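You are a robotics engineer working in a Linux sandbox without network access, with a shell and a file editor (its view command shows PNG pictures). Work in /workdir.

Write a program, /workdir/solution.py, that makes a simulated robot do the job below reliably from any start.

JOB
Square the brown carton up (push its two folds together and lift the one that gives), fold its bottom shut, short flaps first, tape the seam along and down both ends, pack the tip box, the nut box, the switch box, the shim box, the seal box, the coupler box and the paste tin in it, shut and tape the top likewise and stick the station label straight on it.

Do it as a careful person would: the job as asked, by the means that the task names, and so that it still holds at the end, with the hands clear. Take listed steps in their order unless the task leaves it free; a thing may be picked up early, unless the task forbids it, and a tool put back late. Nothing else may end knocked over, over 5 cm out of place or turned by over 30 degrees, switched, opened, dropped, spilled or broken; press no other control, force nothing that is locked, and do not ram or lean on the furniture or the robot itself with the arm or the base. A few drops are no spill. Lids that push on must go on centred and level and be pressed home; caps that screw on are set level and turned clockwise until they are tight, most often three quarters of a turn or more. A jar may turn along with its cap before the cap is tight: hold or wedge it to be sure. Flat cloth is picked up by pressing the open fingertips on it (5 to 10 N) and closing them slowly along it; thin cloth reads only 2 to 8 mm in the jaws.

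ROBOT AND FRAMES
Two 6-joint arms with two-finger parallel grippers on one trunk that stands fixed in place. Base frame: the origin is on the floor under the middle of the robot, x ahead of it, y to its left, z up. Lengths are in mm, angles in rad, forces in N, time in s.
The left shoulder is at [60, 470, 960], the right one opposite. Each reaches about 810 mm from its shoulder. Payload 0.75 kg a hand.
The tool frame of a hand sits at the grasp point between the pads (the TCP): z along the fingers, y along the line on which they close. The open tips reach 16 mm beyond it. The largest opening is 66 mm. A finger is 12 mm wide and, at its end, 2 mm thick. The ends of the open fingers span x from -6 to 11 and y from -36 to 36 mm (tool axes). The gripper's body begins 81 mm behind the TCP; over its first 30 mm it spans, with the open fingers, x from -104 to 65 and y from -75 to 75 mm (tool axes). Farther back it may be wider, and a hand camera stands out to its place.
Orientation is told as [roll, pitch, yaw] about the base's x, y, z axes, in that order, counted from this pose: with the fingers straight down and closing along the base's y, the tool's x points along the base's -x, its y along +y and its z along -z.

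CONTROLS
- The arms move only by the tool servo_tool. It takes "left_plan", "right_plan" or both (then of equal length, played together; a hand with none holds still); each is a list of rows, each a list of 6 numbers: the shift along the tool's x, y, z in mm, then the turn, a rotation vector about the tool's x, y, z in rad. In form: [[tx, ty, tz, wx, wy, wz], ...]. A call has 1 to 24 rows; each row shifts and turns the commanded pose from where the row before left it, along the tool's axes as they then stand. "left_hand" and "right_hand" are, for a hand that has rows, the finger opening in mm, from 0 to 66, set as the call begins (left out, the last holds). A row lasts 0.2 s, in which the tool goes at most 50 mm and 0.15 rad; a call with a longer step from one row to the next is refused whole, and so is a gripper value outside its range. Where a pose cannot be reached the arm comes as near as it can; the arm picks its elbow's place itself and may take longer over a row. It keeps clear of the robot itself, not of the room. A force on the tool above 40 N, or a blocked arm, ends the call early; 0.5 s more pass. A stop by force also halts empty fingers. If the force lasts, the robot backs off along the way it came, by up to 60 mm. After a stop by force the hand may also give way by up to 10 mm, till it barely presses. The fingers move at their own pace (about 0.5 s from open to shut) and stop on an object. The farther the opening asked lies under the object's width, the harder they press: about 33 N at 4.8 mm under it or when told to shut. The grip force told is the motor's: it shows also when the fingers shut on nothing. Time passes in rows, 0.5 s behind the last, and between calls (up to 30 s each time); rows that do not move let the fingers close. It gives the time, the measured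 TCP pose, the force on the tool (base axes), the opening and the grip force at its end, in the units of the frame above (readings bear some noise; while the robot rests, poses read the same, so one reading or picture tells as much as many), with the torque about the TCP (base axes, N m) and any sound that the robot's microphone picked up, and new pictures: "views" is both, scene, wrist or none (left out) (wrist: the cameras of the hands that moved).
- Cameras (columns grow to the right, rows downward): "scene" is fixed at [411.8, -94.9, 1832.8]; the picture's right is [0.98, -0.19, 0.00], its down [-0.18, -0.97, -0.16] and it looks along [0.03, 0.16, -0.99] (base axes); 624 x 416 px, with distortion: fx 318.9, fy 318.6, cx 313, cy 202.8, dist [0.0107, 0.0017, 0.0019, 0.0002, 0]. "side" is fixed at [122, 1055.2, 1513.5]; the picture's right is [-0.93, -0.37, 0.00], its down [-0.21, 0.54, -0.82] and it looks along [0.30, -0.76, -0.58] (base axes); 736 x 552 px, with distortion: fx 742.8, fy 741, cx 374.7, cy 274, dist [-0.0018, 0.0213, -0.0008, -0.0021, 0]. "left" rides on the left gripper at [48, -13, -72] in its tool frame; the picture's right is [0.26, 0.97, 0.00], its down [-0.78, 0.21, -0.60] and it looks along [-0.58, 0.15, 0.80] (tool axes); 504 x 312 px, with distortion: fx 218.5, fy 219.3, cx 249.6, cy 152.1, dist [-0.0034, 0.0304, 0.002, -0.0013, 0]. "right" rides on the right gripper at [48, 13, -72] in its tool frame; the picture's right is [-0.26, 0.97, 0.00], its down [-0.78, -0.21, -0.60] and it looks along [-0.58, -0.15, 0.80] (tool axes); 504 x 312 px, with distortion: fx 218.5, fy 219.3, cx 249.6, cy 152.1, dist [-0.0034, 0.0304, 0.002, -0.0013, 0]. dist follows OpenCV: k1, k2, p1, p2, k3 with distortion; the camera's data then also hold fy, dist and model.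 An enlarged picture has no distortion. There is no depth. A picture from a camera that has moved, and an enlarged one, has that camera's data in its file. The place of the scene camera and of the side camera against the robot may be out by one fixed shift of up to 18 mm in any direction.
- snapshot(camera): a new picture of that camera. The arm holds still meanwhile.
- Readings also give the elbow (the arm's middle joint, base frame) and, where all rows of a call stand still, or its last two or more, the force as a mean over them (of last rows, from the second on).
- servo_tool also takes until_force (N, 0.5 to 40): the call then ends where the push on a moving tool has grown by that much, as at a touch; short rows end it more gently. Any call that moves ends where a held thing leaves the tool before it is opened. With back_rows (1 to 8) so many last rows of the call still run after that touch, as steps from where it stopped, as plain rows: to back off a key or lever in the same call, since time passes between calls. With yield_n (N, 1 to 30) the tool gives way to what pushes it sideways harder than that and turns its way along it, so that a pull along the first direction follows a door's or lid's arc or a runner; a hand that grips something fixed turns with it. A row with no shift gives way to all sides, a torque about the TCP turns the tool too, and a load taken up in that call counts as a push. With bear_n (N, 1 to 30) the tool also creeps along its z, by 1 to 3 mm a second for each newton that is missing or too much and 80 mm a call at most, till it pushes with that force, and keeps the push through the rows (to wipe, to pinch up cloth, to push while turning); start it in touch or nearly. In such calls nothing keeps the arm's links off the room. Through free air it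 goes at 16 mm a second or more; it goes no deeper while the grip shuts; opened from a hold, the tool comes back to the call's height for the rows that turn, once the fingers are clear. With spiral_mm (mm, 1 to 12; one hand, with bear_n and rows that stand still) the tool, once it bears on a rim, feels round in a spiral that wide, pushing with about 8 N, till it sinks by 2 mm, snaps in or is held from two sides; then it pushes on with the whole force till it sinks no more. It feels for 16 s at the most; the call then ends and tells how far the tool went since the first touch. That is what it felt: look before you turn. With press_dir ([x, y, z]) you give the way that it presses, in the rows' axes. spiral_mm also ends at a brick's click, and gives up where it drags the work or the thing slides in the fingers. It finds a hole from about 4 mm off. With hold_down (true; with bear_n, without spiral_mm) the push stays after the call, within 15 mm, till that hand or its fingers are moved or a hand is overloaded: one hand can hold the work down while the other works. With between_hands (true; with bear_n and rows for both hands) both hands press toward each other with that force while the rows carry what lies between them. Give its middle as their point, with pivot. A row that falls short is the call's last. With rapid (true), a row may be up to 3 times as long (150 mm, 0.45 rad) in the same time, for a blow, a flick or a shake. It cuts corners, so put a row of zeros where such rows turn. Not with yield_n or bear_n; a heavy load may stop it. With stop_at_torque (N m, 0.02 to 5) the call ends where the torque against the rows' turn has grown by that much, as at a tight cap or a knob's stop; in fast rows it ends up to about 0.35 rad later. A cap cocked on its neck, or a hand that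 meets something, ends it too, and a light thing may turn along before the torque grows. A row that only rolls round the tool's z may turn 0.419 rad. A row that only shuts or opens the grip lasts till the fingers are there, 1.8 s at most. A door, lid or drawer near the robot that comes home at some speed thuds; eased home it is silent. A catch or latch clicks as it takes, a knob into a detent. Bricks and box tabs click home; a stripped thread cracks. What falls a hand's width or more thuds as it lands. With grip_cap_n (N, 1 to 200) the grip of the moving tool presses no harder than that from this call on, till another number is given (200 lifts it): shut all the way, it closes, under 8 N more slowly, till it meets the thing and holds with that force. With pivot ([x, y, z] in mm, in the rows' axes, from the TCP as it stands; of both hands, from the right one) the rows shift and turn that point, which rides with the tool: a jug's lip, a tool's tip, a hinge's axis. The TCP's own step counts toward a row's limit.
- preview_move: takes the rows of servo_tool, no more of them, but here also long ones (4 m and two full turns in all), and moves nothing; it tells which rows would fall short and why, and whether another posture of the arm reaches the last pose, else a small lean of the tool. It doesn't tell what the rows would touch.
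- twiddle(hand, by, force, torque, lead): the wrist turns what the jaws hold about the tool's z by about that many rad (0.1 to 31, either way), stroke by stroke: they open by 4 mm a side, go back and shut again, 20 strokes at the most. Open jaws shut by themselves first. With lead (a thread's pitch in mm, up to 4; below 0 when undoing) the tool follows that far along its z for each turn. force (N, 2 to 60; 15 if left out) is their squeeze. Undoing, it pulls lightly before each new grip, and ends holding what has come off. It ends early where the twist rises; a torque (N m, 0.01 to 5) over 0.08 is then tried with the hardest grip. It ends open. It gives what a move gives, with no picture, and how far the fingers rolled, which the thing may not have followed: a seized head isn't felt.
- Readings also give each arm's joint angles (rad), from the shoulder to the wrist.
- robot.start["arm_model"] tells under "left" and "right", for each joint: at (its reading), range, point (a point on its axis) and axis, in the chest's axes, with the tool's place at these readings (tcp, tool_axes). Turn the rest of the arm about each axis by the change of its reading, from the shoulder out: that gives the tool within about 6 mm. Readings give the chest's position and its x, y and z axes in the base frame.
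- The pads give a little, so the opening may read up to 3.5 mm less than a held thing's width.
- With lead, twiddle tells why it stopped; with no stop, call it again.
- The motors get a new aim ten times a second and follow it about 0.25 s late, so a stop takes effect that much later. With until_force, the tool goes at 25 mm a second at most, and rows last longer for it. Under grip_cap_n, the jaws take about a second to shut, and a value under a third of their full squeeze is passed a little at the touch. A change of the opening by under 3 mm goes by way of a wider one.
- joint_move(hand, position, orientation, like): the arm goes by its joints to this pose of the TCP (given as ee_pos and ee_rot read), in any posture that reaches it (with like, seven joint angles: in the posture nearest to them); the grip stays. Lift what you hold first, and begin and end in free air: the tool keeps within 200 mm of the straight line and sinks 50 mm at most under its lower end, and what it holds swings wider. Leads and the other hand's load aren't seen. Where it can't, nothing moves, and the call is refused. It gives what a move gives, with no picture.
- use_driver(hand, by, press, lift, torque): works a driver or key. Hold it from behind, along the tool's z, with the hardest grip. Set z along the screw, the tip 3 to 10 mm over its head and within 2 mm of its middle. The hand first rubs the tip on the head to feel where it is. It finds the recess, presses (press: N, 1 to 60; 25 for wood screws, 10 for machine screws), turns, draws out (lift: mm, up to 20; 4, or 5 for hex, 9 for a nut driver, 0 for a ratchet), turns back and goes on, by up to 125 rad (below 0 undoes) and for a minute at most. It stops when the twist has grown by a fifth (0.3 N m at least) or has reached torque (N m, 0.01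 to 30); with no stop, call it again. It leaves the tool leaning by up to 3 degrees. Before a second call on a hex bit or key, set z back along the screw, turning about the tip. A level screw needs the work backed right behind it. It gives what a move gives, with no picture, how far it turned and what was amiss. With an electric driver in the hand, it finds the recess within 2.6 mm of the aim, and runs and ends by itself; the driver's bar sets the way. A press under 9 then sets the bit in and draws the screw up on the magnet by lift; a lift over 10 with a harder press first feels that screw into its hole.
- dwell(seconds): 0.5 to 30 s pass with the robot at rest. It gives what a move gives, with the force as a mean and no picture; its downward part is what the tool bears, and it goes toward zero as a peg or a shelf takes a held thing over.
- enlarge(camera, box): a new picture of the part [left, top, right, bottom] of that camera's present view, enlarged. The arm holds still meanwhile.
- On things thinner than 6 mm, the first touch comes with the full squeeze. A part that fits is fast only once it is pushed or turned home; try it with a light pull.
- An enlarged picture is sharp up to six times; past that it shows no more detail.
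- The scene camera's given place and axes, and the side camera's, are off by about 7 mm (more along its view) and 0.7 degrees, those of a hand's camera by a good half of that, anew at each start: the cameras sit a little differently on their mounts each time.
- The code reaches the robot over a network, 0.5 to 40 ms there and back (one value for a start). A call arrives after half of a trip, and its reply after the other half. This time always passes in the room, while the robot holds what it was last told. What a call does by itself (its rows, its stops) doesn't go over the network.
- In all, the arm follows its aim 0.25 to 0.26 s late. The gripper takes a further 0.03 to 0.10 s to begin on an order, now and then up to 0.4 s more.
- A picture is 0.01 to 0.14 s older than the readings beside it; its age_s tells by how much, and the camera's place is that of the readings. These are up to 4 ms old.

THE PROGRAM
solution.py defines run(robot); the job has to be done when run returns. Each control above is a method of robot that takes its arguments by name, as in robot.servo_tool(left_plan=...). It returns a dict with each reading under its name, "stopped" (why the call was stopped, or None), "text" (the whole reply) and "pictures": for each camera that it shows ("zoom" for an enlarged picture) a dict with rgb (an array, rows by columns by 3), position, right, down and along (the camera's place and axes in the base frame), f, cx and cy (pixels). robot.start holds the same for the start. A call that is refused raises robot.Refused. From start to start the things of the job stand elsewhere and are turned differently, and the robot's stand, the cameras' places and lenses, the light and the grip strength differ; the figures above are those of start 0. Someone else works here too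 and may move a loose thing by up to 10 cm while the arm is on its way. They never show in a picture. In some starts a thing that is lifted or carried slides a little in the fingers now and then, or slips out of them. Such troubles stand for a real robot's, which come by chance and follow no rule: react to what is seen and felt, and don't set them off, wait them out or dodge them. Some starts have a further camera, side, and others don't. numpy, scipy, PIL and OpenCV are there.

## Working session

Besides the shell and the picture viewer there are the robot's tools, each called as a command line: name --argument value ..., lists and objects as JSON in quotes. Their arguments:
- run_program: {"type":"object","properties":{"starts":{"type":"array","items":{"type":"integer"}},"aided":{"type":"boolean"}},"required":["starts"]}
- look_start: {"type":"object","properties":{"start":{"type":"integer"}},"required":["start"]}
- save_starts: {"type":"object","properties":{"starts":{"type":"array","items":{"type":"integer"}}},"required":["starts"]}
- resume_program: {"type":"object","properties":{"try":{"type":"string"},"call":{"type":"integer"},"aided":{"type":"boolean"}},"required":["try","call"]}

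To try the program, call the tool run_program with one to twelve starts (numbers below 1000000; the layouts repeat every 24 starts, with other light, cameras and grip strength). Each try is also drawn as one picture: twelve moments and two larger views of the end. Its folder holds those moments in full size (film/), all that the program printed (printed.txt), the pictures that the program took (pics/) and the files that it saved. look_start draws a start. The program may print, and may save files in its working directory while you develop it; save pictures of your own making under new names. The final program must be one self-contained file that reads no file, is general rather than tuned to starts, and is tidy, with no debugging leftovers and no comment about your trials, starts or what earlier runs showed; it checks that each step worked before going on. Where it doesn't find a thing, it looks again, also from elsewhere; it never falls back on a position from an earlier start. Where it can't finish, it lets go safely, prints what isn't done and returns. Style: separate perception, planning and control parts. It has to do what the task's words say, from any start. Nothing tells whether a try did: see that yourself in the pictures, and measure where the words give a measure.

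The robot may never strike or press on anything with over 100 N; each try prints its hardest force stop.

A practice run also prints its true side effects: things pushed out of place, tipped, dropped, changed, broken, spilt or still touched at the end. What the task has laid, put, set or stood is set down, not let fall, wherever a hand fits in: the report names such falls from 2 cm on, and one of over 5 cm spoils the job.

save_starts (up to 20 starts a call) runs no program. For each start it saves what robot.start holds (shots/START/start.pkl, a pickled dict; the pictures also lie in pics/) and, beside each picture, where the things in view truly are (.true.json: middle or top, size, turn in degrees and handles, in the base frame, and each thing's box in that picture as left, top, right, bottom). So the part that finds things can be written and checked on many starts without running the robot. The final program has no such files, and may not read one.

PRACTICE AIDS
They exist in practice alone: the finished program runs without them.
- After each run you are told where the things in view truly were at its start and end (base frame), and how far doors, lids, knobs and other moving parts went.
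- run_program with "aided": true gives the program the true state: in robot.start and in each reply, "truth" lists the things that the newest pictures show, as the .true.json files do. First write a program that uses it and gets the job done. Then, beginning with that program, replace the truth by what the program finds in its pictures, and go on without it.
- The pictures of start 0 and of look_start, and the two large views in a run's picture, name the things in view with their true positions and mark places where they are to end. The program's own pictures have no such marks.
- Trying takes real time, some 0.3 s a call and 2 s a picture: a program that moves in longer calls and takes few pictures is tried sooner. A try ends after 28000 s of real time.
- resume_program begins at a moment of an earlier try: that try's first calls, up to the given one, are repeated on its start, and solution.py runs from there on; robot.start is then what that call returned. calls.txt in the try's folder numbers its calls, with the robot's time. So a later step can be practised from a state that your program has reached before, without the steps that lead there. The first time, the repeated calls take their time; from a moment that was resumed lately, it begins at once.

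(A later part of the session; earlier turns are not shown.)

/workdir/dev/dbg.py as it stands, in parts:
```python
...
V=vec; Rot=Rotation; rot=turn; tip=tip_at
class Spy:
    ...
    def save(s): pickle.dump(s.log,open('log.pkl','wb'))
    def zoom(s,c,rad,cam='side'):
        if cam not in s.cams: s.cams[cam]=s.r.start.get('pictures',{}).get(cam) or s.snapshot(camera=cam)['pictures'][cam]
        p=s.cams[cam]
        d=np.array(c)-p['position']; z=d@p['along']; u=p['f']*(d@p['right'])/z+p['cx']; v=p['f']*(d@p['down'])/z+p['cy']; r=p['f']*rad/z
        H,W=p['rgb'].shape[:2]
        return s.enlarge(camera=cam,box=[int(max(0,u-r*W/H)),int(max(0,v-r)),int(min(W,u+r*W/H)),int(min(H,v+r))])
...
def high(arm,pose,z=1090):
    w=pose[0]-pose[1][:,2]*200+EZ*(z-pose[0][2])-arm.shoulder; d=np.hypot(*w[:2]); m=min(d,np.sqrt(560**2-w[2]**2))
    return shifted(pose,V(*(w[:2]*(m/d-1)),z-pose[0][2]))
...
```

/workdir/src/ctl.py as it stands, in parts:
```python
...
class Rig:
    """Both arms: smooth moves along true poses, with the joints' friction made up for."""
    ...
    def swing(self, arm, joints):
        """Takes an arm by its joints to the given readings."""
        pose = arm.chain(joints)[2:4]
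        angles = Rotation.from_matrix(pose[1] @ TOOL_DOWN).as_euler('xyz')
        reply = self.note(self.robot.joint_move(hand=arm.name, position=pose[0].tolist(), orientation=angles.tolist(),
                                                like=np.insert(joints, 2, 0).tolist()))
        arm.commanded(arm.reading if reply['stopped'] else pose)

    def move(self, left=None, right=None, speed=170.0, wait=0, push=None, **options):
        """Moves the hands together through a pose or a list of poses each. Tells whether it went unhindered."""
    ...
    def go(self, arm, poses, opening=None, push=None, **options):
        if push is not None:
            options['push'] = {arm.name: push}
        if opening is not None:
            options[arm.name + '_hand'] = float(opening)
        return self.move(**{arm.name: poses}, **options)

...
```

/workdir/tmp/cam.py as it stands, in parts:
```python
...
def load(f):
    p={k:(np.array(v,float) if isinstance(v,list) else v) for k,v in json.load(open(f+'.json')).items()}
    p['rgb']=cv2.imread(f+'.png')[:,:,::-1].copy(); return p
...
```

View /workdir/tmp/a.png

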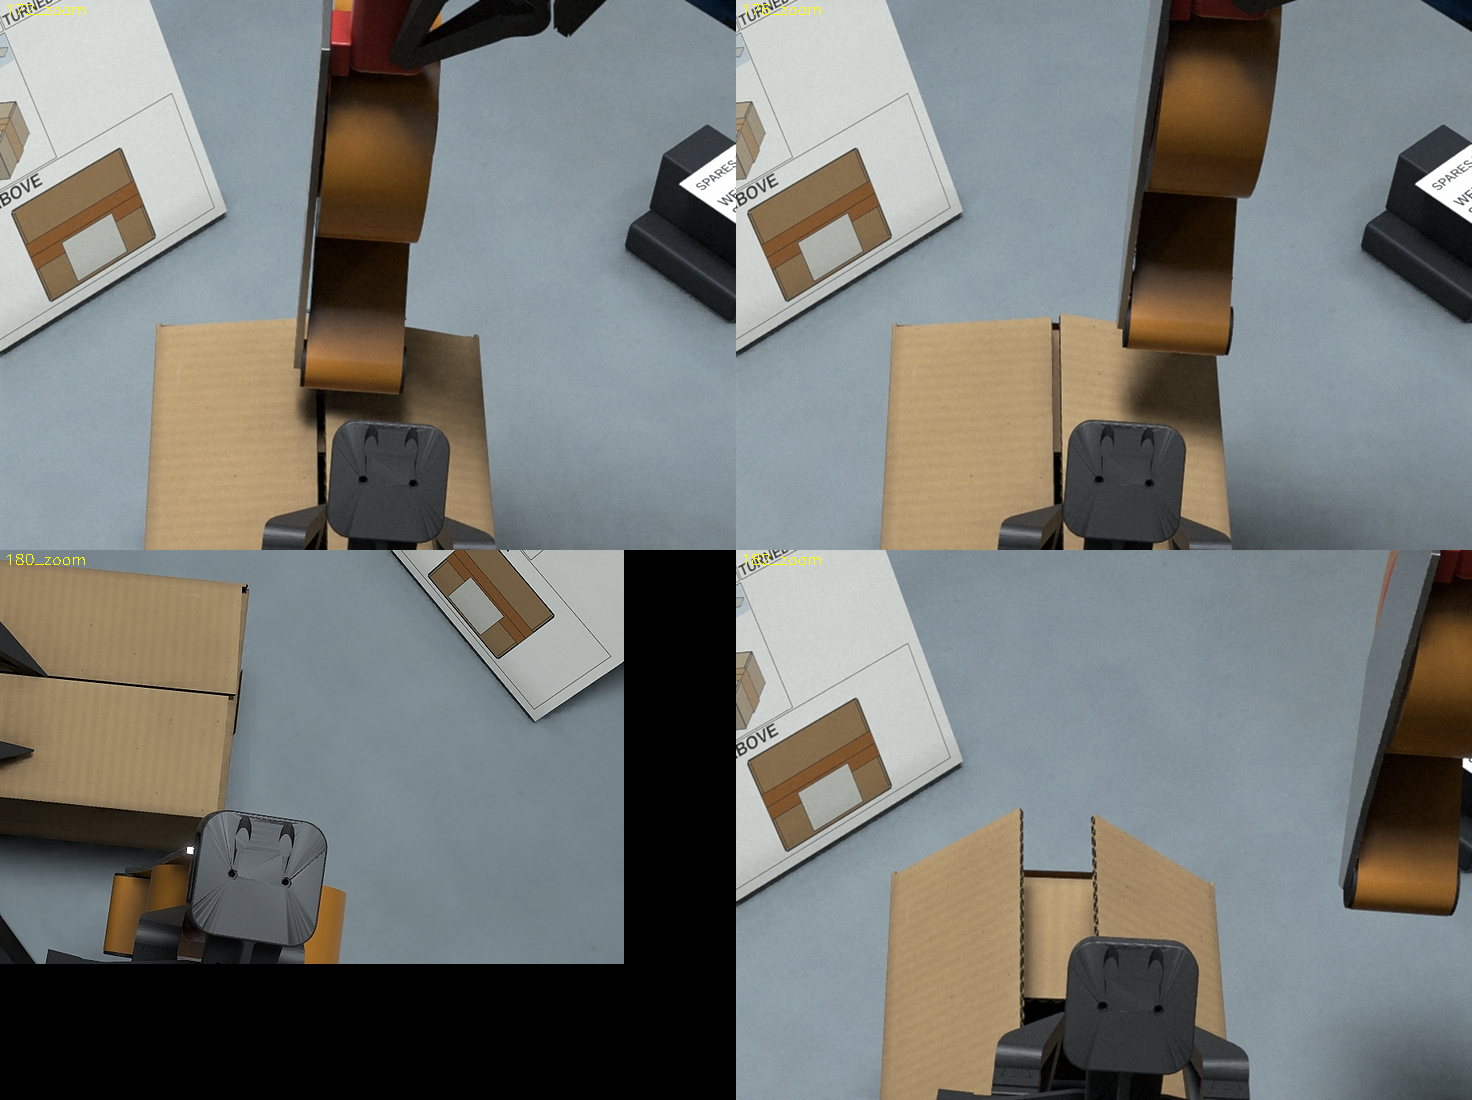

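```bash
cd /workdir
cat runs/037_start13/calls.txt | sed -n 70,114p | tr '\n' ';'; cat > dev/e27.py <<'E'
def run(robot):
    s=Spy(robot); r=Rig(s); T={}
    def note(res):
        for t in res['truth']: T[t['name']]=t
    note(s.start)
    r.go(r.right,high(r.right,r.right.target,1120)); r.go(r.left,high(r.left,r.left.target,1120))
    for a in (r.left,r.right): r.swing(a,V(-0.3,-0.9,2.1,0,1.2,0))
    p=s.snapshot(camera='scene'); note(p); H,W=p['pictures']['scene']['rgb'].shape[:2]
    for i in range(3):
        for j in range(3): note(s.enlarge(camera='scene',box=[int(W*i*.3),int(H*j*.3),int(W*(i*.3+.4)),int(H*(j*.3+.4))]))
    pickle.dump(T,open('things.pkl','wb')); s.save()
E
./mx e27.py; for i in 0 1 2 3 4 5 6 7 8 9 10 11; do ./dry $i 2>&1 | tail -1; done; python3 - <<'E'
import pickle
for i in range(14):
    s=pickle.load(open(f'/workdir/shots/{i}/start.pkl','rb')); print(i,s['left_ee_pos'],s['right_ee_pos'],s['pictures']['scene']['position'],s['pictures']['scene']['rgb'].shape,s['pictures']['left']['rgb'].shape,round(s['pictures']['left']['f']),list(s['pictures']))
E
```

```text
70 104.6 s servo_tool;71 105.7 s servo_tool;72 106.9 s servo_tool;73 109.6 s servo_tool;74 110.4 s joint_move;75 111.2 s joint_move;76 111.2 s snapshot;77 112.1 s servo_tool;78 115.3 s joint_move;79 117.2 s servo_tool;80 118.4 s servo_tool;81 120.9 s joint_move;82 122.6 s servo_tool;83 124.2 s servo_tool;84 125.5 s servo_tool;85 127.5 s servo_tool;86 129.2 s servo_tool;87 132.8 s servo_tool;88 134.9 s servo_tool;89 137.6 s servo_tool;90 137.7 s snapshot;91 140.9 s servo_tool;92 143.1 s servo_tool;93 144.8 s servo_tool;94 147.1 s servo_tool;95 148.9 s servo_tool;96 148.9 s snapshot;97 151.5 s servo_tool;98 153.2 s servo_tool;99 155.4 s servo_tool;100 155.4 s snapshot;101 156.7 s servo_tool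;102 159.7 s joint_move;103 161.8 s servo_tool;104 164.0 s servo_tool;105 165.3 s servo_tool;106 165.3 s snapshot;107 165.4 s enlarge;108 168.3 s servo_tool;109 168.3 s snapshot;110 168.4 s enlarge;111 173.8 s servo_tool;112 178.9 s servo_tool;113 179.0 s enlarge;114 179.0 s snapshot;KeyError: 'truth'
KeyError: 'truth'
KeyError: 'truth'
KeyError: 'truth'
KeyError: 'truth'
KeyError: 'truth'
KeyError: 'truth'
KeyError: 'truth'
KeyError: 'truth'
KeyError: 'truth'
KeyError: 'truth'
KeyError: 'truth'
0 [375.5, 371.0, 1065.0] [286.6, 17.3, 948.5] [ 411.8  -94.9 1832.8] (416, 624, 3) (312, 504, 3) 218 ['scene', 'right', 'left', 'side']
1 [326.7, 353.5, 995.4] [287.4, 12.8, 948.6] [   4.9  -79.2 2161.5] (416, 624, 3) (312, 504, 3) 218 ['scene', 'right', 'left', 'side']
2 [364.3, 472.5, 1065.9] [285.3, 35.1, 947.7] [ 165.7  117.4 1854.2] (416, 624, 3) (312, 504, 3) 218 ['scene', 'right', 'left', 'side']
3 [386.8, 372.6, 1003.0] [287.1, -5.8, 948.8] [ 225.1  -71.4 1844.9] (416, 624, 3) (312, 504, 3) 218 ['scene', 'right', 'left', 'side']
4 [363.3, 382.3, 1000.2] [352.8, 5.1, 972.8] [ 306.7  207.1 1823.3] (416, 624, 3) (312, 504, 3) 218 ['scene', 'right', 'left', 'side']
5 [335.3, 377.4, 1011.5] [287.5, 8.3, 948.4] [  84.6  -29.2 1848.9] (416, 624, 3) (312, 504, 3) 218 ['scene', 'right', 'left', 'side']
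6 [341.3, 395.3, 979.0] [287.4, -10.9, 949.0] [ 189.9  -25.5 1847.6] (416, 624, 3) (312, 504, 3) 218 ['scene', 'right', 'left', 'side']
7 [393.7, 426.9, 977.0] [352.2, -1.6, 983.5] [ 160.9  103.4 1847.2] (416, 624, 3) (312, 504, 3) 218 ['scene', 'right', 'left', 'side']
8 [353.1, 386.7, 1016.0] [351.7, -13.1, 971.9] [ -16.7  -71.6 2138.5] (416, 624, 3) (312, 504, 3) 218 ['scene', 'right', 'left', 'side']
9 [340.6, 466.4, 1009.4] [287.3, -6.3, 949.2] [ 308.1  -76.  1878.8] (416, 624, 3) (312, 504, 3) 218 ['scene', 'right', 'left', 'side']
10 [344.8, 385.2, 1040.5] [284.3, 42.8, 947.6] [  74.7   -4.3 2212.8] (416, 624, 3) (312, 504, 3) 218 ['scene', 'right', 'left', 'side']
11 [327.3, 383.9, 1077.6] [286.5, -30.0, 1034.5] [ 224.1  -59.  1836.7] (416, 624, 3) (312, 504, 3) 218 ['scene', 'right', 'left', 'side']
12 [343.1, 328.8, 994.0] [287.4, -19.2, 1019.6] [ 111.7  134.4 1791.1] (416, 624, 3) (312, 504, 3) 218 ['scene', 'right', 'left', 'side']
13 [362.4, 388.9, 1069.8] [287.5, 13.0, 948.4] [ 196.6 -141.4 1816.7] (416, 624, 3) (312, 504, 3) 218 ['scene', 'right', 'left', 'side']
```

```bash
cd /workdir && cat > dev/e27.py <<'E'
def run(robot):
    s=Spy(robot); r=Rig(s)
    r.move(right=high(r.right,r.right.target,1100),left=high(r.left,r.left.target,1100))
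    for a in (r.left,r.right): r.swing(a,V(-0.3,-0.5,2.0,0,1.2,0))
    s.cams['scene']=s.snapshot(camera='scene')['pictures']['scene']
    for c,rad in (((480,-20),560),((460,340),230),((410,20),290),((480,-380),260)): s.zoom((*c,760),rad,'scene')
    pickle.dump(s.T,open('things.pkl','wb')); s.save()
E
./mx e27.py; for i in 0 1 2 3 4 5 6 7 8 9 10 11; do ./dry $i 2>&1 | tail -1; done | sort | uniq -c
```

```text
     12 dry ok, t=6
```

run_program --starts '[0,1,2,3,4,5,6,7,8,9,10,11]' --aided true

```text
start 0: the program ran to its end; ended at 6 s after 8 calls; force stops 0; side effects: none; picture: runs/043_start0/film.png
truly, at the start (base frame, mm): brown carton middle [417.0, 128.0, 742.0], turned -85.0 degrees; tip box middle [384.0, 328.0, 756.0], turned -64.0 degrees; brown carton inside top [372.0, 125.0, 828.0], turned -85.0 degrees; nut box middle [384.0, 428.0, 758.0], turned -70.0 degrees; switch box middle [450.0, 334.0, 754.0], turned -89.0 degrees; shim box middle [479.0, 428.0, 751.0], turned -85.0 degrees; seal box middle [545.0, 310.0, 755.0], turned -95.0 degrees; coupler box middle [551.0, 404.0, 755.0], turned -109.0 degrees; paste tin middle [641.0, 255.0, 757.0], turned -64.0 degrees; station label middle [633.0, -436.0, 815.0], turned -86.0 degrees; brown carton back bottom flap middle [337.0, -49.0, 752.0], turned to 0.0 degrees (shut 90.0, open 0.0); brown carton front bottom flap middle [323.0, 120.0, 742.0], turned to 0.0 degrees (shut 90.0, open 0.0); brown carton left bottom flap middle [324.0, 156.0, 749.0], turned to 0.0 degrees (shut 90.0, open 0.0); brown carton back wall middle [431.0, -41.0, 752.0], turned to 178.0 degrees (shut 90.0, open 0.0); brown carton left wall middle [414.0, 163.0, 749.0], turned to 2.0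 degrees (shut 90.0, open 0.0); brown carton back top flap middle [524.0, -33.0, 752.0], turned to 0.0 degrees (shut 90.0, open 0.0)
truly, at the end (base frame, mm): brown carton middle [417.0, 128.0, 742.0], turned -85.0 degrees; tip box middle [384.0, 328.0, 756.0], turned -64.0 degrees; brown carton inside top [372.0, 125.0, 828.0], turned -85.0 degrees; nut box middle [384.0, 428.0, 758.0], turned -70.0 degrees; switch box middle [450.0, 334.0, 754.0], turned -89.0 degrees; shim box middle [479.0, 428.0, 751.0], turned -85.0 degrees; seal box middle [545.0, 310.0, 755.0], turned -95.0 degrees; coupler box middle [551.0, 404.0, 755.0], turned -109.0 degrees; paste tin middle [641.0, 255.0, 757.0], turned -64.0 degrees; station label middle [633.0, -436.0, 815.0], turned -86.0 degrees
truly, parts that move: brown carton back bottom flap turns from 90 (shut) to 0 (open) degrees: 0 at the start, 0 to 0 on the way, 0 at the end; brown carton front bottom flap turns from 90 (shut) to 0 (open) degrees: 0 at the start, 0 to 0 on the way, 0 at the end; brown carton left bottom flap turns from 90 (shut) to 0 (open) degrees: 0 at the start, 0 to 0 on the way, 0 at the end; brown carton back wall turns from 90 (shut) to 0 (open) degrees: 178 at the start, 178 to 178 on the way, 178 at the end; brown carton left wall turns from 90 (shut) to 0 (open) degrees: 2 at the start, 2 to 2 on the way, 2 at the end; brown carton back top flap turns from 90 (shut) to 0 (open) degrees: 0 at the start, 0 to 0 on the way, 0 at the end; brown carton left top flap turns from 90 (shut) to 0 (open) degrees: 0 at the start, 0 to 0 on the way, 0 at the end

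start 1: the program ran to its end; ended at 6 s after 8 calls; force stops 0; side effects: none; picture: runs/043_start1/film.png
truly, at the start (base frame, mm): brown carton middle [452.0, 100.0, 742.0], turned -91.0 degrees; tip box middle [288.0, 334.0, 756.0], turned -100.0 degrees; brown carton inside top [407.0, 100.0, 828.0], turned -91.0 degrees; nut box middle [279.0, 430.0, 758.0], turned -86.0 degrees; switch box middle [383.0, 351.0, 754.0], turned -70.0 degrees; shim box middle [388.0, 443.0, 751.0], turned -87.0 degrees; seal box middle [487.0, 292.0, 755.0], turned -53.0 degrees; coupler box middle [464.0, 432.0, 755.0], turned -69.0 degrees; paste tin middle [563.0, 382.0, 757.0], turned -63.0 degrees; station label middle [332.0, -458.0, 815.0], turned -126.0 degrees; brown carton back bottom flap middle [356.0, -69.0, 752.0], turned to 0.0 degrees (shut 90.0, open 0.0); brown carton front bottom flap middle [358.0, 101.0, 742.0], turned to 0.0 degrees (shut 90.0, open 0.0); brown carton right bottom flap middle [359.0, -104.0, 745.0], turned to -0.0 degrees (shut 90.0, open 0.0); brown carton left bottom flap middle [362.0, 136.0, 749.0], turned to 0.0 degrees (shut 90.0, open 0.0); brown carton back wall middle [450.0, -70.0, 752.0], turned to 178.0 degrees (shut 90.0, open 0.0); brown carton right wall middle [449.0, -105.0, 745.0], turned to 2.0 degrees (shut 90.0, open 0.0)
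truly, at the end (base frame, mm): brown carton middle [452.0, 100.0, 742.0], turned -91.0 degrees; tip box middle [288.0, 334.0, 756.0], turned -100.0 degrees; brown carton inside top [407.0, 100.0, 828.0], turned -91.0 degrees; nut box middle [279.0, 430.0, 758.0], turned -86.0 degrees; switch box middle [383.0, 351.0, 754.0], turned -70.0 degrees; shim box middle [388.0, 443.0, 751.0], turned -87.0 degrees; seal box middle [487.0, 292.0, 755.0], turned -53.0 degrees; coupler box middle [464.0, 432.0, 755.0], turned -69.0 degrees; paste tin middle [563.0, 382.0, 757.0], turned -63.0 degrees; station label middle [332.0, -458.0, 815.0], turned -126.0 degrees; label feeder middle [353.0, -474.0, 777.0], turned -126.0 degrees; red tape gun middle [422.0, -289.0, 769.0], turned -9.0 degrees
truly, parts that move: brown carton back bottom flap turns from 90 (shut) to 0 (open) degrees: 0 at the start, 0 to 0 on the way, 0 at the end; brown carton front bottom flap turns from 90 (shut) to 0 (open) degrees: 0 at the start, 0 to 0 on the way, 0 at the end; brown carton right bottom flap turns from 90 (shut) to 0 (open) degrees: -0 at the start, -0 to -0 on the way, -0 at the end; brown carton left bottom flap turns from 90 (shut) to 0 (open) degrees: 0 at the start, 0 to 0 on the way, 0 at the end; brown carton back wall turns from 90 (shut) to 0 (open) degrees: 178 at the start, 178 to 178 on the way, 178 at the end; brown carton right wall turns from 90 (shut) to 0 (open) degrees: 2 at the start, 2 to 2 on the way, 2 at the end

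start 2: the program ran to its end; ended at 6 s after 8 calls; force stops 0; side effects: none; picture: runs/043_start2/film.png
truly, at the start (base frame, mm): brown carton middle [379.0, 104.0, 742.0], turned -77.0 degrees; tip box middle [273.0, 320.0, 756.0], turned -83.0 degrees; brown carton inside top [336.0, 94.0, 828.0], turned -77.0 degrees; nut box middle [281.0, 404.0, 758.0], turned -92.0 degrees; switch box middle [383.0, 299.0, 754.0], turned -83.0 degrees; shim box middle [359.0, 402.0, 751.0], turned -85.0 degrees; seal box middle [475.0, 344.0, 755.0], turned -87.0 degrees; coupler box middle [474.0, 448.0, 755.0], turned -100.0 degrees; paste tin middle [554.0, 298.0, 757.0], turned -118.0 degrees; station label middle [495.0, -450.0, 815.0], turned -77.0 degrees; brown carton front bottom flap middle [288.0, 83.0, 742.0], turned to 0.0 degrees (shut 90.0, open 0.0); brown carton left bottom flap middle [284.0, 118.0, 749.0], turned to 0.0 degrees (shut 90.0, open 0.0); brown carton back bottom flap middle [325.0, -83.0, 752.0], turned to 0.0 degrees (shut 90.0, open 0.0); brown carton left wall middle [372.0, 138.0, 749.0], turned to 2.0 degrees (shut 90.0, open 0.0); brown carton back wall middle [416.0, -62.0, 752.0], turned to 178.0 degrees (shut 90.0, open 0.0); brown carton right bottom flap middle [336.0, -116.0, 745.0], turned to -0.0 degrees (shut 90.0, open 0.0)
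truly, at the end (base frame, mm): brown carton middle [379.0, 104.0, 742.0], turned -77.0 degrees; tip box middle [273.0, 320.0, 756.0], turned -83.0 degrees; brown carton inside top [336.0, 94.0, 828.0], turned -77.0 degrees; nut box middle [281.0, 404.0, 758.0], turned -92.0 degrees; switch box middle [383.0, 299.0, 754.0], turned -83.0 degrees; shim box middle [359.0, 402.0, 751.0], turned -85.0 degrees; seal box middle [475.0, 344.0, 755.0], turned -87.0 degrees; coupler box middle [474.0, 448.0, 755.0], turned -100.0 degrees; paste tin middle [554.0, 298.0, 757.0], turned -118.0 degrees; station label middle [495.0, -450.0, 815.0], turned -77.0 degrees; label feeder middle [521.0, -444.0, 777.0], turned -77.0 degrees
truly, parts that move: brown carton front bottom flap turns from 90 (shut) to 0 (open) degrees: 0 at the start, 0 to 0 on the way, 0 at the end; brown carton left bottom flap turns from 90 (shut) to 0 (open) degrees: 0 at the start, 0 to 0 on the way, 0 at the end; brown carton back bottom flap turns from 90 (shut) to 0 (open) degrees: 0 at the start, 0 to 0 on the way, 0 at the end; brown carton left wall turns from 90 (shut) to 0 (open) degrees: 2 at the start, 2 to 2 on the way, 2 at the end; brown carton back wall turns from 90 (shut) to 0 (open) degrees: 178 at the start, 178 to 178 on the way, 178 at the end; brown carton right bottom flap turns from 90 (shut) to 0 (open) degrees: -0 at the start, -0 to -0 on the way, -0 at the end; brown carton right wall turns from 90 (shut) to 0 (open) degrees: 2 at the start, 2 to 2 on the way, 2 at the end

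start 3: the program ran to its end; ended at 6 s after 8 calls; force stops 0; side effects: none; picture: runs/043_start3/film.png
truly, at the start (base frame, mm): brown carton middle [423.0, 117.0, 742.0], turned -82.0 degrees; tip box middle [386.0, 308.0, 756.0], turned -97.0 degrees; brown carton inside top [379.0, 111.0, 828.0], turned -82.0 degrees; nut box middle [398.0, 410.0, 758.0], turned -94.0 degrees; switch box middle [475.0, 322.0, 754.0], turned -90.0 degrees; shim box middle [487.0, 418.0, 751.0], turned -65.0 degrees; seal box middle [560.0, 327.0, 755.0], turned -112.0 degrees; coupler box middle [583.0, 424.0, 755.0], turned -78.0 degrees; paste tin middle [654.0, 222.0, 757.0], turned -94.0 degrees; station label middle [403.0, -458.0, 815.0], turned -101.0 degrees; brown carton back bottom flap middle [353.0, -64.0, 752.0], turned to 0.0 degrees (shut 90.0, open 0.0); brown carton front bottom flap middle [330.0, 105.0, 742.0], turned to 0.0 degrees (shut 90.0, open 0.0); brown carton left bottom flap middle [329.0, 140.0, 749.0], turned to 0.0 degrees (shut 90.0, open 0.0); brown carton back wall middle [446.0, -51.0, 752.0], turned to 178.0 degrees (shut 90.0, open 0.0); brown carton left wall middle [419.0, 152.0, 749.0], turned to 2.0 degrees (shut 90.0, open 0.0); brown carton back top flap middle [539.0, -39.0, 752.0], turned to 0.0 degrees (shut 90.0, open 0.0)
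truly, at the end (base frame, mm): brown carton middle [423.0, 117.0, 742.0], turned -82.0 degrees; tip box middle [386.0, 308.0, 756.0], turned -97.0 degrees; brown carton inside top [379.0, 111.0, 828.0], turned -82.0 degrees; nut box middle [398.0, 410.0, 758.0], turned -94.0 degrees; switch box middle [475.0, 322.0, 754.0], turned -90.0 degrees; shim box middle [487.0, 418.0, 751.0], turned -65.0 degrees; seal box middle [560.0, 327.0, 755.0], turned -112.0 degrees; coupler box middle [583.0, 424.0, 755.0], turned -78.0 degrees; paste tin middle [654.0, 222.0, 757.0], turned -94.0 degrees; station label middle [403.0, -458.0, 815.0], turned -101.0 degrees; label feeder middle [429.0, -463.0, 777.0], turned -101.0 degrees
truly, parts that move: brown carton back bottom flap turns from 90 (shut) to 0 (open) degrees: 0 at the start, 0 to 0 on the way, 0 at the end; brown carton front bottom flap turns from 90 (shut) to 0 (open) degrees: 0 at the start, 0 to 0 on the way, 0 at the end; brown carton left bottom flap turns from 90 (shut) to 0 (open) degrees: 0 at the start, 0 to 0 on the way, 0 at the end; brown carton back wall turns from 90 (shut) to 0 (open) degrees: 178 at the start, 178 to 178 on the way, 178 at the end; brown carton left wall turns from 90 (shut) to 0 (open) degrees: 2 at the start, 2 to 2 on the way, 2 at the end; brown carton back top flap turns from 90 (shut) to 0 (open) degrees: 0 at the start, 0 to 0 on the way, 0 at the end; brown carton left top flap turns from 90 (shut) to 0 (open) degrees: 0 at the start, 0 to 0 on the way, 0 at the end

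start 4: the program ran to its end; ended at 6 s after 8 calls; force stops 0; side effects: none; picture: runs/043_start4/film.png
truly, at the start (base frame, mm): brown carton middle [437.0, 98.0, 742.0], turned -87.0 degrees; tip box middle [391.0, 321.0, 756.0], turned -92.0 degrees; brown carton inside top [392.0, 96.0, 828.0], turned -87.0 degrees; nut box middle [405.0, 417.0, 758.0], turned -105.0 degrees; switch box middle [465.0, 306.0, 754.0], turned -100.0 degrees; shim box middle [476.0, 424.0, 751.0], turned -87.0 degrees; seal box middle [558.0, 285.0, 755.0], turned -78.0 degrees; coupler box middle [555.0, 400.0, 755.0], turned -61.0 degrees; paste tin middle [650.0, 223.0, 757.0], turned -118.0 degrees; station label middle [416.0, -462.0, 815.0], turned -77.0 degrees; brown carton back bottom flap middle [353.0, -77.0, 752.0], turned to 0.0 degrees (shut 90.0, open 0.0); brown carton front bottom flap middle [343.0, 93.0, 742.0], turned to 0.0 degrees (shut 90.0, open 0.0); brown carton left bottom flap middle [345.0, 128.0, 749.0], turned to 0.0 degrees (shut 90.0, open 0.0); brown carton back wall middle [446.0, -72.0, 752.0], turned to 178.0 degrees (shut 90.0, open 0.0); brown carton right bottom flap middle [359.0, -112.0, 745.0], turned to -0.0 degrees (shut 90.0, open 0.0); brown carton left wall middle [435.0, 133.0, 749.0], turned to 2.0 degrees (shut 90.0, open 0.0)
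truly, at the end (base frame, mm): brown carton middle [437.0, 98.0, 742.0], turned -87.0 degrees; tip box middle [391.0, 321.0, 756.0], turned -92.0 degrees; brown carton inside top [392.0, 96.0, 828.0], turned -87.0 degrees; nut box middle [405.0, 417.0, 758.0], turned -105.0 degrees; switch box middle [465.0, 306.0, 754.0], turned -100.0 degrees; shim box middle [476.0, 424.0, 751.0], turned -87.0 degrees; seal box middle [558.0, 285.0, 755.0], turned -78.0 degrees; coupler box middle [555.0, 400.0, 755.0], turned -61.0 degrees; paste tin middle [650.0, 223.0, 757.0], turned -118.0 degrees; station label middle [416.0, -462.0, 815.0], turned -77.0 degrees; label feeder middle [441.0, -456.0, 777.0], turned -77.0 degrees
truly, parts that move: brown carton back bottom flap turns from 90 (shut) to 0 (open) degrees: 0 at the start, 0 to 0 on the way, 0 at the end; brown carton front bottom flap turns from 90 (shut) to 0 (open) degrees: 0 at the start, 0 to 0 on the way, 0 at the end; brown carton left bottom flap turns from 90 (shut) to 0 (open) degrees: 0 at the start, 0 to 0 on the way, 0 at the end; brown carton back wall turns from 90 (shut) to 0 (open) degrees: 178 at the start, 178 to 178 on the way, 178 at the end; brown carton right bottom flap turns from 90 (shut) to 0 (open) degrees: -0 at the start, -0 to -0 on the way, -0 at the end; brown carton left wall turns from 90 (shut) to 0 (open) degrees: 2 at the start, 2 to 2 on the way, 2 at the end; brown carton back top flap turns from 90 (shut) to 0 (open) degrees: 0 at the start, 0 to 0 on the way, 0 at the end

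start 5: the program ran to its end; ended at 6 s after 8 calls; force stops 0; side effects: none; picture: runs/043_start5/film.png
truly, at the start (base frame, mm): brown carton middle [354.0, 113.0, 742.0], turned -69.0 degrees; tip box middle [288.0, 299.0, 756.0], turned -112.0 degrees; brown carton inside top [312.0, 97.0, 828.0], turned -69.0 degrees; nut box middle [286.0, 424.0, 758.0], turned -112.0 degrees; switch box middle [375.0, 306.0, 754.0], turned -68.0 degrees; shim box middle [398.0, 400.0, 751.0], turned -88.0 degrees; seal box middle [469.0, 326.0, 755.0], turned -81.0 degrees; coupler box middle [493.0, 426.0, 755.0], turned -119.0 degrees; paste tin middle [551.0, 311.0, 757.0], turned -91.0 degrees; station label middle [328.0, -451.0, 815.0], turned -120.0 degrees; brown carton back bottom flap middle [327.0, -79.0, 752.0], turned to 0.0 degrees (shut 90.0, open 0.0); brown carton front bottom flap middle [266.0, 79.0, 742.0], turned to 0.0 degrees (shut 90.0, open 0.0); brown carton left bottom flap middle [257.0, 113.0, 749.0], turned to 0.0 degrees (shut 90.0, open 0.0); brown carton back wall middle [414.0, -46.0, 752.0], turned to 178.0 degrees (shut 90.0, open 0.0); brown carton left wall middle [341.0, 146.0, 749.0], turned to 2.0 degrees (shut 90.0, open 0.0); brown carton back top flap middle [502.0, -12.0, 752.0], turned to 0.0 degrees (shut 90.0, open 0.0)
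truly, at the end (base frame, mm): brown carton middle [354.0, 113.0, 742.0], turned -69.0 degrees; tip box middle [288.0, 299.0, 756.0], turned -112.0 degrees; brown carton inside top [312.0, 97.0, 828.0], turned -69.0 degrees; nut box middle [286.0, 424.0, 758.0], turned -112.0 degrees; switch box middle [375.0, 306.0, 754.0], turned -68.0 degrees; shim box middle [398.0, 400.0, 751.0], turned -88.0 degrees; seal box middle [469.0, 326.0, 755.0], turned -81.0 degrees; coupler box middle [493.0, 426.0, 755.0], turned -119.0 degrees; paste tin middle [551.0, 311.0, 757.0], turned -91.0 degrees; station label middle [328.0, -451.0, 815.0], turned -120.0 degrees; label feeder middle [351.0, -464.0, 777.0], turned -120.0 degrees
truly, parts that move: brown carton back bottom flap turns from 90 (shut) to 0 (open) degrees: 0 at the start, 0 to 0 on the way, 0 at the end; brown carton front bottom flap turns from 90 (shut) to 0 (open) degrees: 0 at the start, 0 to 0 on the way, 0 at the end; brown carton left bottom flap turns from 90 (shut) to 0 (open) degrees: 0 at the start, 0 to 0 on the way, 0 at the end; brown carton back wall turns from 90 (shut) to 0 (open) degrees: 178 at the start, 178 to 178 on the way, 178 at the end; brown carton left wall turns from 90 (shut) to 0 (open) degrees: 2 at the start, 2 to 2 on the way, 2 at the end; brown carton back top flap turns from 90 (shut) to 0 (open) degrees: 0 at the start, 0 to 0 on the way, 0 at the end; brown carton left top flap turns from 90 (shut) to 0 (open) degrees: 0 at the start, 0 to 0 on the way, 0 at the end

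start 6: the program ran to its end; ended at 6 s after 8 calls; force stops 0; side effects: none; picture: runs/043_start6/film.png
truly, at the start (base frame, mm): brown carton middle [416.0, 124.0, 742.0], turned -96.0 degrees; tip box middle [300.0, 326.0, 756.0], turned -60.0 degrees; brown carton inside top [372.0, 129.0, 828.0], turned -96.0 degrees; nut box middle [308.0, 440.0, 758.0], turned -101.0 degrees; switch box middle [378.0, 305.0, 754.0], turned -92.0 degrees; shim box middle [382.0, 391.0, 751.0], turned -81.0 degrees; seal box middle [456.0, 304.0, 755.0], turned -77.0 degrees; coupler box middle [453.0, 412.0, 755.0], turned -76.0 degrees; paste tin middle [540.0, 364.0, 757.0], turned -106.0 degrees; station label middle [334.0, -469.0, 815.0], turned -114.0 degrees; brown carton back bottom flap middle [305.0, -35.0, 752.0], turned to 0.0 degrees (shut 90.0, open 0.0); brown carton right bottom flap middle [305.0, -70.0, 745.0], turned to -0.0 degrees (shut 90.0, open 0.0); brown carton back wall middle [398.0, -45.0, 752.0], turned to 178.0 degrees (shut 90.0, open 0.0); brown carton front bottom flap middle [323.0, 134.0, 742.0], turned to 0.0 degrees (shut 90.0, open 0.0); brown carton left bottom flap middle [331.0, 169.0, 749.0], turned to 0.0 degrees (shut 90.0, open 0.0); brown carton back top flap middle [491.0, -55.0, 752.0], turned to 0.0 degrees (shut 90.0, open 0.0)
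truly, at the end (base frame, mm): brown carton middle [416.0, 124.0, 742.0], turned -96.0 degrees; tip box middle [300.0, 326.0, 756.0], turned -60.0 degrees; brown carton inside top [372.0, 129.0, 828.0], turned -96.0 degrees; nut box middle [308.0, 440.0, 758.0], turned -101.0 degrees; switch box middle [378.0, 305.0, 754.0], turned -92.0 degrees; shim box middle [382.0, 391.0, 751.0], turned -81.0 degrees; seal box middle [456.0, 304.0, 755.0], turned -77.0 degrees; coupler box middle [453.0, 412.0, 755.0], turned -76.0 degrees; paste tin middle [540.0, 364.0, 757.0], turned -106.0 degrees; station label middle [334.0, -469.0, 815.0], turned -114.0 degrees; label feeder middle [358.0, -480.0, 777.0], turned -114.0 degrees; red tape gun middle [413.0, -278.0, 769.0], turned 5.0 degrees
truly, parts that move: brown carton back bottom flap turns from 90 (shut) to 0 (open) degrees: 0 at the start, 0 to 0 on the way, 0 at the end; brown carton right bottom flap turns from 90 (shut) to 0 (open) degrees: -0 at the start, -0 to -0 on the way, -0 at the end; brown carton back wall turns from 90 (shut) to 0 (open) degrees: 178 at the start, 178 to 178 on the way, 178 at the end; brown carton front bottom flap turns from 90 (shut) to 0 (open) degrees: 0 at the start, 0 to 0 on the way, 0 at the end; brown carton left bottom flap turns from 90 (shut) to 0 (open) degrees: 0 at the start, 0 to 0 on the way, 0 at the end; brown carton back top flap turns from 90 (shut) to 0 (open) degrees: 0 at the start, 0 to 0 on the way, 0 at the end

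start 7: the program ran to its end; ended at 6 s after 8 calls; force stops 0; side effects: none; picture: runs/043_start7/film.png
truly, at the start (base frame, mm): tip box middle [295.0, 316.0, 756.0], turned -87.0 degrees; brown carton inside top [299.0, 101.0, 828.0], turned -76.0 degrees; nut box middle [309.0, 432.0, 758.0], turned -92.0 degrees; switch box middle [391.0, 309.0, 754.0], turned -102.0 degrees; shim box middle [377.0, 441.0, 751.0], turned -86.0 degrees; seal box middle [482.0, 294.0, 755.0], turned -95.0 degrees; coupler box middle [467.0, 407.0, 755.0], turned -86.0 degrees; paste tin middle [565.0, 326.0, 757.0], turned -58.0 degrees; station label middle [365.0, -486.0, 815.0], turned -106.0 degrees; brown carton back wall middle [383.0, -53.0, 752.0], turned to 178.0 degrees (shut 90.0, open 0.0); brown carton back bottom flap middle [292.0, -76.0, 752.0], turned to 0.0 degrees (shut 90.0, open 0.0); brown carton right wall middle [392.0, -88.0, 745.0], turned to 2.0 degrees (shut 90.0, open 0.0); brown carton back top flap middle [474.0, -31.0, 752.0], turned to 0.0 degrees (shut 90.0, open 0.0); brown carton right bottom flap middle [304.0, -109.0, 745.0], turned to -0.0 degrees (shut 90.0, open 0.0); brown carton right top flap middle [479.0, -66.0, 745.0], turned to -0.0 degrees (shut 90.0, open 0.0); brown carton front bottom flap middle [252.0, 89.0, 742.0], turned to 0.0 degrees (shut 90.0, open 0.0)
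truly, at the end (base frame, mm): tip box middle [295.0, 316.0, 756.0], turned -87.0 degrees; brown carton inside top [299.0, 101.0, 828.0], turned -76.0 degrees; nut box middle [309.0, 432.0, 758.0], turned -92.0 degrees; switch box middle [391.0, 309.0, 754.0], turned -102.0 degrees; shim box middle [377.0, 441.0, 751.0], turned -86.0 degrees; seal box middle [482.0, 294.0, 755.0], turned -95.0 degrees; coupler box middle [467.0, 407.0, 755.0], turned -86.0 degrees; paste tin middle [565.0, 326.0, 757.0], turned -58.0 degrees; station label middle [365.0, -486.0, 815.0], turned -106.0 degrees; label feeder middle [390.0, -494.0, 777.0], turned -106.0 degrees; red tape gun middle [438.0, -319.0, 769.0], turned 8.0 degrees
truly, parts that move: brown carton back wall turns from 90 (shut) to 0 (open) degrees: 178 at the start, 178 to 178 on the way, 178 at the end; brown carton back bottom flap turns from 90 (shut) to 0 (open) degrees: 0 at the start, 0 to 0 on the way, 0 at the end; brown carton right wall turns from 90 (shut) to 0 (open) degrees: 2 at the start, 2 to 2 on the way, 2 at the end; brown carton back top flap turns from 90 (shut) to 0 (open) degrees: 0 at the start, 0 to 0 on the way, 0 at the end; brown carton right bottom flap turns from 90 (shut) to 0 (open) degrees: -0 at the start, -0 to -0 on the way, -0 at the end; brown carton right top flap turns from 90 (shut) to 0 (open) degrees: -0 at the start, -0 to -0 on the way, -0 at the end; brown carton front bottom flap turns from 90 (shut) to 0 (open) degrees: 0 at the start, 0 to 0 on the way, 0 at the end

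start 8: the program ran to its end; ended at 6 s after 8 calls; force stops 0; side effects: none; picture: runs/043_start8/film.png
truly, at the start (base frame, mm): brown carton middle [360.0, 100.0, 742.0], turned -81.0 degrees; tip box middle [292.0, 299.0, 756.0], turned -108.0 degrees; brown carton inside top [316.0, 94.0, 828.0], turned -81.0 degrees; nut box middle [287.0, 401.0, 758.0], turned -80.0 degrees; switch box middle [364.0, 322.0, 754.0], turned -89.0 degrees; shim box middle [359.0, 444.0, 751.0], turned -92.0 degrees; seal box middle [437.0, 293.0, 755.0], turned -64.0 degrees; coupler box middle [424.0, 398.0, 755.0], turned -98.0 degrees; paste tin middle [504.0, 402.0, 757.0], turned -80.0 degrees; station label middle [516.0, -462.0, 815.0], turned -119.0 degrees; brown carton back wall middle [386.0, -67.0, 752.0], turned to 178.0 degrees (shut 90.0, open 0.0); brown carton back bottom flap middle [293.0, -82.0, 752.0], turned to 0.0 degrees (shut 90.0, open 0.0); brown carton right bottom flap middle [302.0, -116.0, 745.0], turned to -0.0 degrees (shut 90.0, open 0.0); brown carton back top flap middle [479.0, -53.0, 752.0], turned to 0.0 degrees (shut 90.0, open 0.0); brown carton front bottom flap middle [268.0, 86.0, 742.0], turned to 0.0 degrees (shut 90.0, open 0.0); brown carton left wall middle [355.0, 135.0, 749.0], turned to 2.0 degrees (shut 90.0, open 0.0)
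truly, at the end (base frame, mm): brown carton middle [360.0, 100.0, 742.0], turned -81.0 degrees; tip box middle [292.0, 299.0, 756.0], turned -108.0 degrees; brown carton inside top [316.0, 94.0, 828.0], turned -81.0 degrees; nut box middle [287.0, 401.0, 758.0], turned -80.0 degrees; switch box middle [364.0, 322.0, 754.0], turned -89.0 degrees; shim box middle [359.0, 444.0, 751.0], turned -92.0 degrees; seal box middle [437.0, 293.0, 755.0], turned -64.0 degrees; coupler box middle [424.0, 398.0, 755.0], turned -98.0 degrees; paste tin middle [504.0, 402.0, 757.0], turned -80.0 degrees; station label middle [516.0, -462.0, 815.0], turned -119.0 degrees; label feeder middle [538.0, -475.0, 777.0], turned -119.0 degrees; red tape gun middle [457.0, -313.0, 769.0], turned -5.0 degrees
truly, parts that move: brown carton back wall turns from 90 (shut) to 0 (open) degrees: 178 at the start, 178 to 178 on the way, 178 at the end; brown carton back bottom flap turns from 90 (shut) to 0 (open) degrees: 0 at the start, 0 to 0 on the way, 0 at the end; brown carton right bottom flap turns from 90 (shut) to 0 (open) degrees: -0 at the start, -0 to -0 on the way, -0 at the end; brown carton back top flap turns from 90 (shut) to 0 (open) degrees: 0 at the start, 0 to 0 on the way, 0 at the end; brown carton front bottom flap turns from 90 (shut) to 0 (open) degrees: 0 at the start, 0 to 0 on the way, 0 at the end; brown carton left wall turns from 90 (shut) to 0 (open) degrees: 2 at the start, 2 to 2 on the way, 2 at the end; brown carton left bottom flap turns from 90 (shut) to 0 (open) degrees: 0 at the start, 0 to 0 on the way, 0 at the end

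start 9: the program ran to its end; ended at 6 s after 8 calls; force stops 0; side effects: none; picture: runs/043_start9/film.png
truly, at the start (base frame, mm): brown carton middle [396.0, 128.0, 742.0], turned -86.0 degrees; tip box middle [299.0, 306.0, 756.0], turned -80.0 degrees; brown carton inside top [352.0, 125.0, 828.0], turned -86.0 degrees; nut box middle [284.0, 444.0, 758.0], turned -80.0 degrees; switch box middle [378.0, 305.0, 754.0], turned -92.0 degrees; shim box middle [373.0, 393.0, 751.0], turned -73.0 degrees; seal box middle [481.0, 328.0, 755.0], turned -109.0 degrees; coupler box middle [501.0, 416.0, 755.0], turned -107.0 degrees; paste tin middle [563.0, 332.0, 757.0], turned -91.0 degrees; station label middle [398.0, -496.0, 815.0], turned -76.0 degrees; brown carton back bottom flap middle [314.0, -48.0, 752.0], turned to 0.0 degrees (shut 90.0, open 0.0); brown carton right bottom flap middle [321.0, -82.0, 745.0], turned to -0.0 degrees (shut 90.0, open 0.0); brown carton back wall middle [408.0, -41.0, 752.0], turned to 178.0 degrees (shut 90.0, open 0.0); brown carton front bottom flap middle [303.0, 122.0, 742.0], turned to 0.0 degrees (shut 90.0, open 0.0); brown carton right wall middle [410.0, -77.0, 745.0], turned to 2.0 degrees (shut 90.0, open 0.0); brown carton left bottom flap middle [304.0, 157.0, 749.0], turned to 0.0 degrees (shut 90.0, open 0.0)
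truly, at the end (base frame, mm): brown carton middle [396.0, 128.0, 742.0], turned -86.0 degrees; tip box middle [299.0, 306.0, 756.0], turned -80.0 degrees; brown carton inside top [352.0, 125.0, 828.0], turned -86.0 degrees; nut box middle [284.0, 444.0, 758.0], turned -80.0 degrees; switch box middle [378.0, 305.0, 754.0], turned -92.0 degrees; shim box middle [373.0, 393.0, 751.0], turned -73.0 degrees; seal box middle [481.0, 328.0, 755.0], turned -109.0 degrees; coupler box middle [501.0, 416.0, 755.0], turned -107.0 degrees; paste tin middle [563.0, 332.0, 757.0], turned -91.0 degrees; station label middle [398.0, -496.0, 815.0], turned -76.0 degrees; label feeder middle [423.0, -489.0, 777.0], turned -76.0 degrees
truly, parts that move: brown carton back bottom flap turns from 90 (shut) to 0 (open) degrees: 0 at the start, 0 to 0 on the way, 0 at the end; brown carton right bottom flap turns from 90 (shut) to 0 (open) degrees: -0 at the start, -0 to -0 on the way, -0 at the end; brown carton back wall turns from 90 (shut) to 0 (open) degrees: 178 at the start, 178 to 178 on the way, 178 at the end; brown carton front bottom flap turns from 90 (shut) to 0 (open) degrees: 0 at the start, 0 to 0 on the way, 0 at the end; brown carton right wall turns from 90 (shut) to 0 (open) degrees: 2 at the start, 2 to 2 on the way, 2 at the end; brown carton left bottom flap turns from 90 (shut) to 0 (open) degrees: 0 at the start, 0 to 0 on the way, 0 at the end

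start 10: the program ran to its end; ended at 6 s after 8 calls; force stops 0; side effects: none; picture: runs/043_start10/film.png
truly, at the start (base frame, mm): brown carton middle [407.0, 118.0, 742.0], turned -98.0 degrees; tip box middle [308.0, 338.0, 756.0], turned -92.0 degrees; brown carton inside top [363.0, 124.0, 828.0], turned -98.0 degrees; nut box middle [302.0, 427.0, 758.0], turned -98.0 degrees; switch box middle [394.0, 311.0, 754.0], turned -86.0 degrees; shim box middle [378.0, 424.0, 751.0], turned -83.0 degrees; seal box middle [458.0, 305.0, 755.0], turned -88.0 degrees; coupler box middle [482.0, 445.0, 755.0], turned -105.0 degrees; paste tin middle [525.0, 332.0, 757.0], turned -84.0 degrees; station label middle [328.0, -471.0, 815.0], turned -122.0 degrees; brown carton back bottom flap middle [290.0, -37.0, 752.0], turned to 0.0 degrees (shut 90.0, open 0.0); brown carton front bottom flap middle [314.0, 131.0, 742.0], turned to 0.0 degrees (shut 90.0, open 0.0); brown carton back wall middle [383.0, -50.0, 752.0], turned to 178.0 degrees (shut 90.0, open 0.0); brown carton left bottom flap middle [322.0, 165.0, 749.0], turned to 0.0 degrees (shut 90.0, open 0.0); brown carton left wall middle [412.0, 153.0, 749.0], turned to 2.0 degrees (shut 90.0, open 0.0); brown carton back top flap middle [476.0, -63.0, 752.0], turned to 0.0 degrees (shut 90.0, open 0.0)
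truly, at the end (base frame, mm): brown carton middle [407.0, 118.0, 742.0], turned -98.0 degrees; tip box middle [308.0, 338.0, 756.0], turned -92.0 degrees; brown carton inside top [363.0, 124.0, 828.0], turned -98.0 degrees; nut box middle [302.0, 427.0, 758.0], turned -98.0 degrees; switch box middle [394.0, 311.0, 754.0], turned -86.0 degrees; shim box middle [378.0, 424.0, 751.0], turned -83.0 degrees; seal box middle [458.0, 305.0, 755.0], turned -88.0 degrees; coupler box middle [482.0, 445.0, 755.0], turned -105.0 degrees; paste tin middle [525.0, 332.0, 757.0], turned -84.0 degrees; station label middle [328.0, -471.0, 815.0], turned -122.0 degrees; label feeder middle [350.0, -484.0, 777.0], turned -122.0 degrees; red tape gun middle [403.0, -313.0, 769.0], turned 5.0 degrees
truly, parts that move: brown carton back bottom flap turns from 90 (shut) to 0 (open) degrees: 0 at the start, 0 to 0 on the way, 0 at the end; brown carton front bottom flap turns from 90 (shut) to 0 (open) degrees: 0 at the start, 0 to 0 on the way, 0 at the end; brown carton back wall turns from 90 (shut) to 0 (open) degrees: 178 at the start, 178 to 178 on the way, 178 at the end; brown carton left bottom flap turns from 90 (shut) to 0 (open) degrees: 0 at the start, 0 to 0 on the way, 0 at the end; brown carton left wall turns from 90 (shut) to 0 (open) degrees: 2 at the start, 2 to 2 on the way, 2 at the end; brown carton back top flap turns from 90 (shut) to 0 (open) degrees: 0 at the start, 0 to 0 on the way, 0 at the end

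start 11: the program ran to its end; ended at 6 s after 8 calls; force stops 0; side effects: none; picture: runs/043_start11/film.png
truly, at the start (base frame, mm): brown carton middle [446.0, 122.0, 742.0], turned -78.0 degrees; tip box middle [372.0, 305.0, 756.0], turned -83.0 degrees; brown carton inside top [402.0, 113.0, 828.0], turned -78.0 degrees; nut box middle [379.0, 447.0, 758.0], turned -86.0 degrees; switch box middle [501.0, 313.0, 754.0], turned -90.0 degrees; shim box middle [448.0, 405.0, 751.0], turned -98.0 degrees; seal box middle [577.0, 336.0, 755.0], turned -81.0 degrees; coupler box middle [614.0, 422.0, 755.0], turned -87.0 degrees; paste tin middle [660.0, 265.0, 757.0], turned -76.0 degrees; station label middle [421.0, -459.0, 815.0], turned -103.0 degrees; brown carton back bottom flap middle [388.0, -64.0, 752.0], turned to 0.0 degrees (shut 90.0, open 0.0); brown carton front bottom flap middle [354.0, 103.0, 742.0], turned to 0.0 degrees (shut 90.0, open 0.0); brown carton left bottom flap middle [351.0, 138.0, 749.0], turned to 0.0 degrees (shut 90.0, open 0.0); brown carton back wall middle [480.0, -45.0, 752.0], turned to 178.0 degrees (shut 90.0, open 0.0); brown carton left wall middle [439.0, 156.0, 749.0], turned to 2.0 degrees (shut 90.0, open 0.0); brown carton back top flap middle [572.0, -26.0, 752.0], turned to 0.0 degrees (shut 90.0, open 0.0)
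truly, at the end (base frame, mm): brown carton middle [446.0, 122.0, 742.0], turned -78.0 degrees; tip box middle [372.0, 305.0, 756.0], turned -83.0 degrees; brown carton inside top [402.0, 113.0, 828.0], turned -78.0 degrees; nut box middle [379.0, 447.0, 758.0], turned -86.0 degrees; switch box middle [501.0, 313.0, 754.0], turned -90.0 degrees; shim box middle [448.0, 405.0, 751.0], turned -98.0 degrees; seal box middle [577.0, 336.0, 755.0], turned -81.0 degrees; coupler box middle [614.0, 422.0, 755.0], turned -87.0 degrees; paste tin middle [660.0, 265.0, 757.0], turned -76.0 degrees; station label middle [421.0, -459.0, 815.0], turned -103.0 degrees; label feeder middle [446.0, -465.0, 777.0], turned -103.0 degrees
truly, parts that move: brown carton back bottom flap turns from 90 (shut) to 0 (open) degrees: 0 at the start, 0 to 0 on the way, 0 at the end; brown carton front bottom flap turns from 90 (shut) to 0 (open) degrees: 0 at the start, 0 to 0 on the way, 0 at the end; brown carton left bottom flap turns from 90 (shut) to 0 (open) degrees: 0 at the start, 0 to 0 on the way, 0 at the end; brown carton back wall turns from 90 (shut) to 0 (open) degrees: 178 at the start, 178 to 178 on the way, 178 at the end; brown carton left wall turns from 90 (shut) to 0 (open) degrees: 2 at the start, 2 to 2 on the way, 2 at the end; brown carton back top flap turns from 90 (shut) to 0 (open) degrees: 0 at the start, 0 to 0 on the way, 0 at the end
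```

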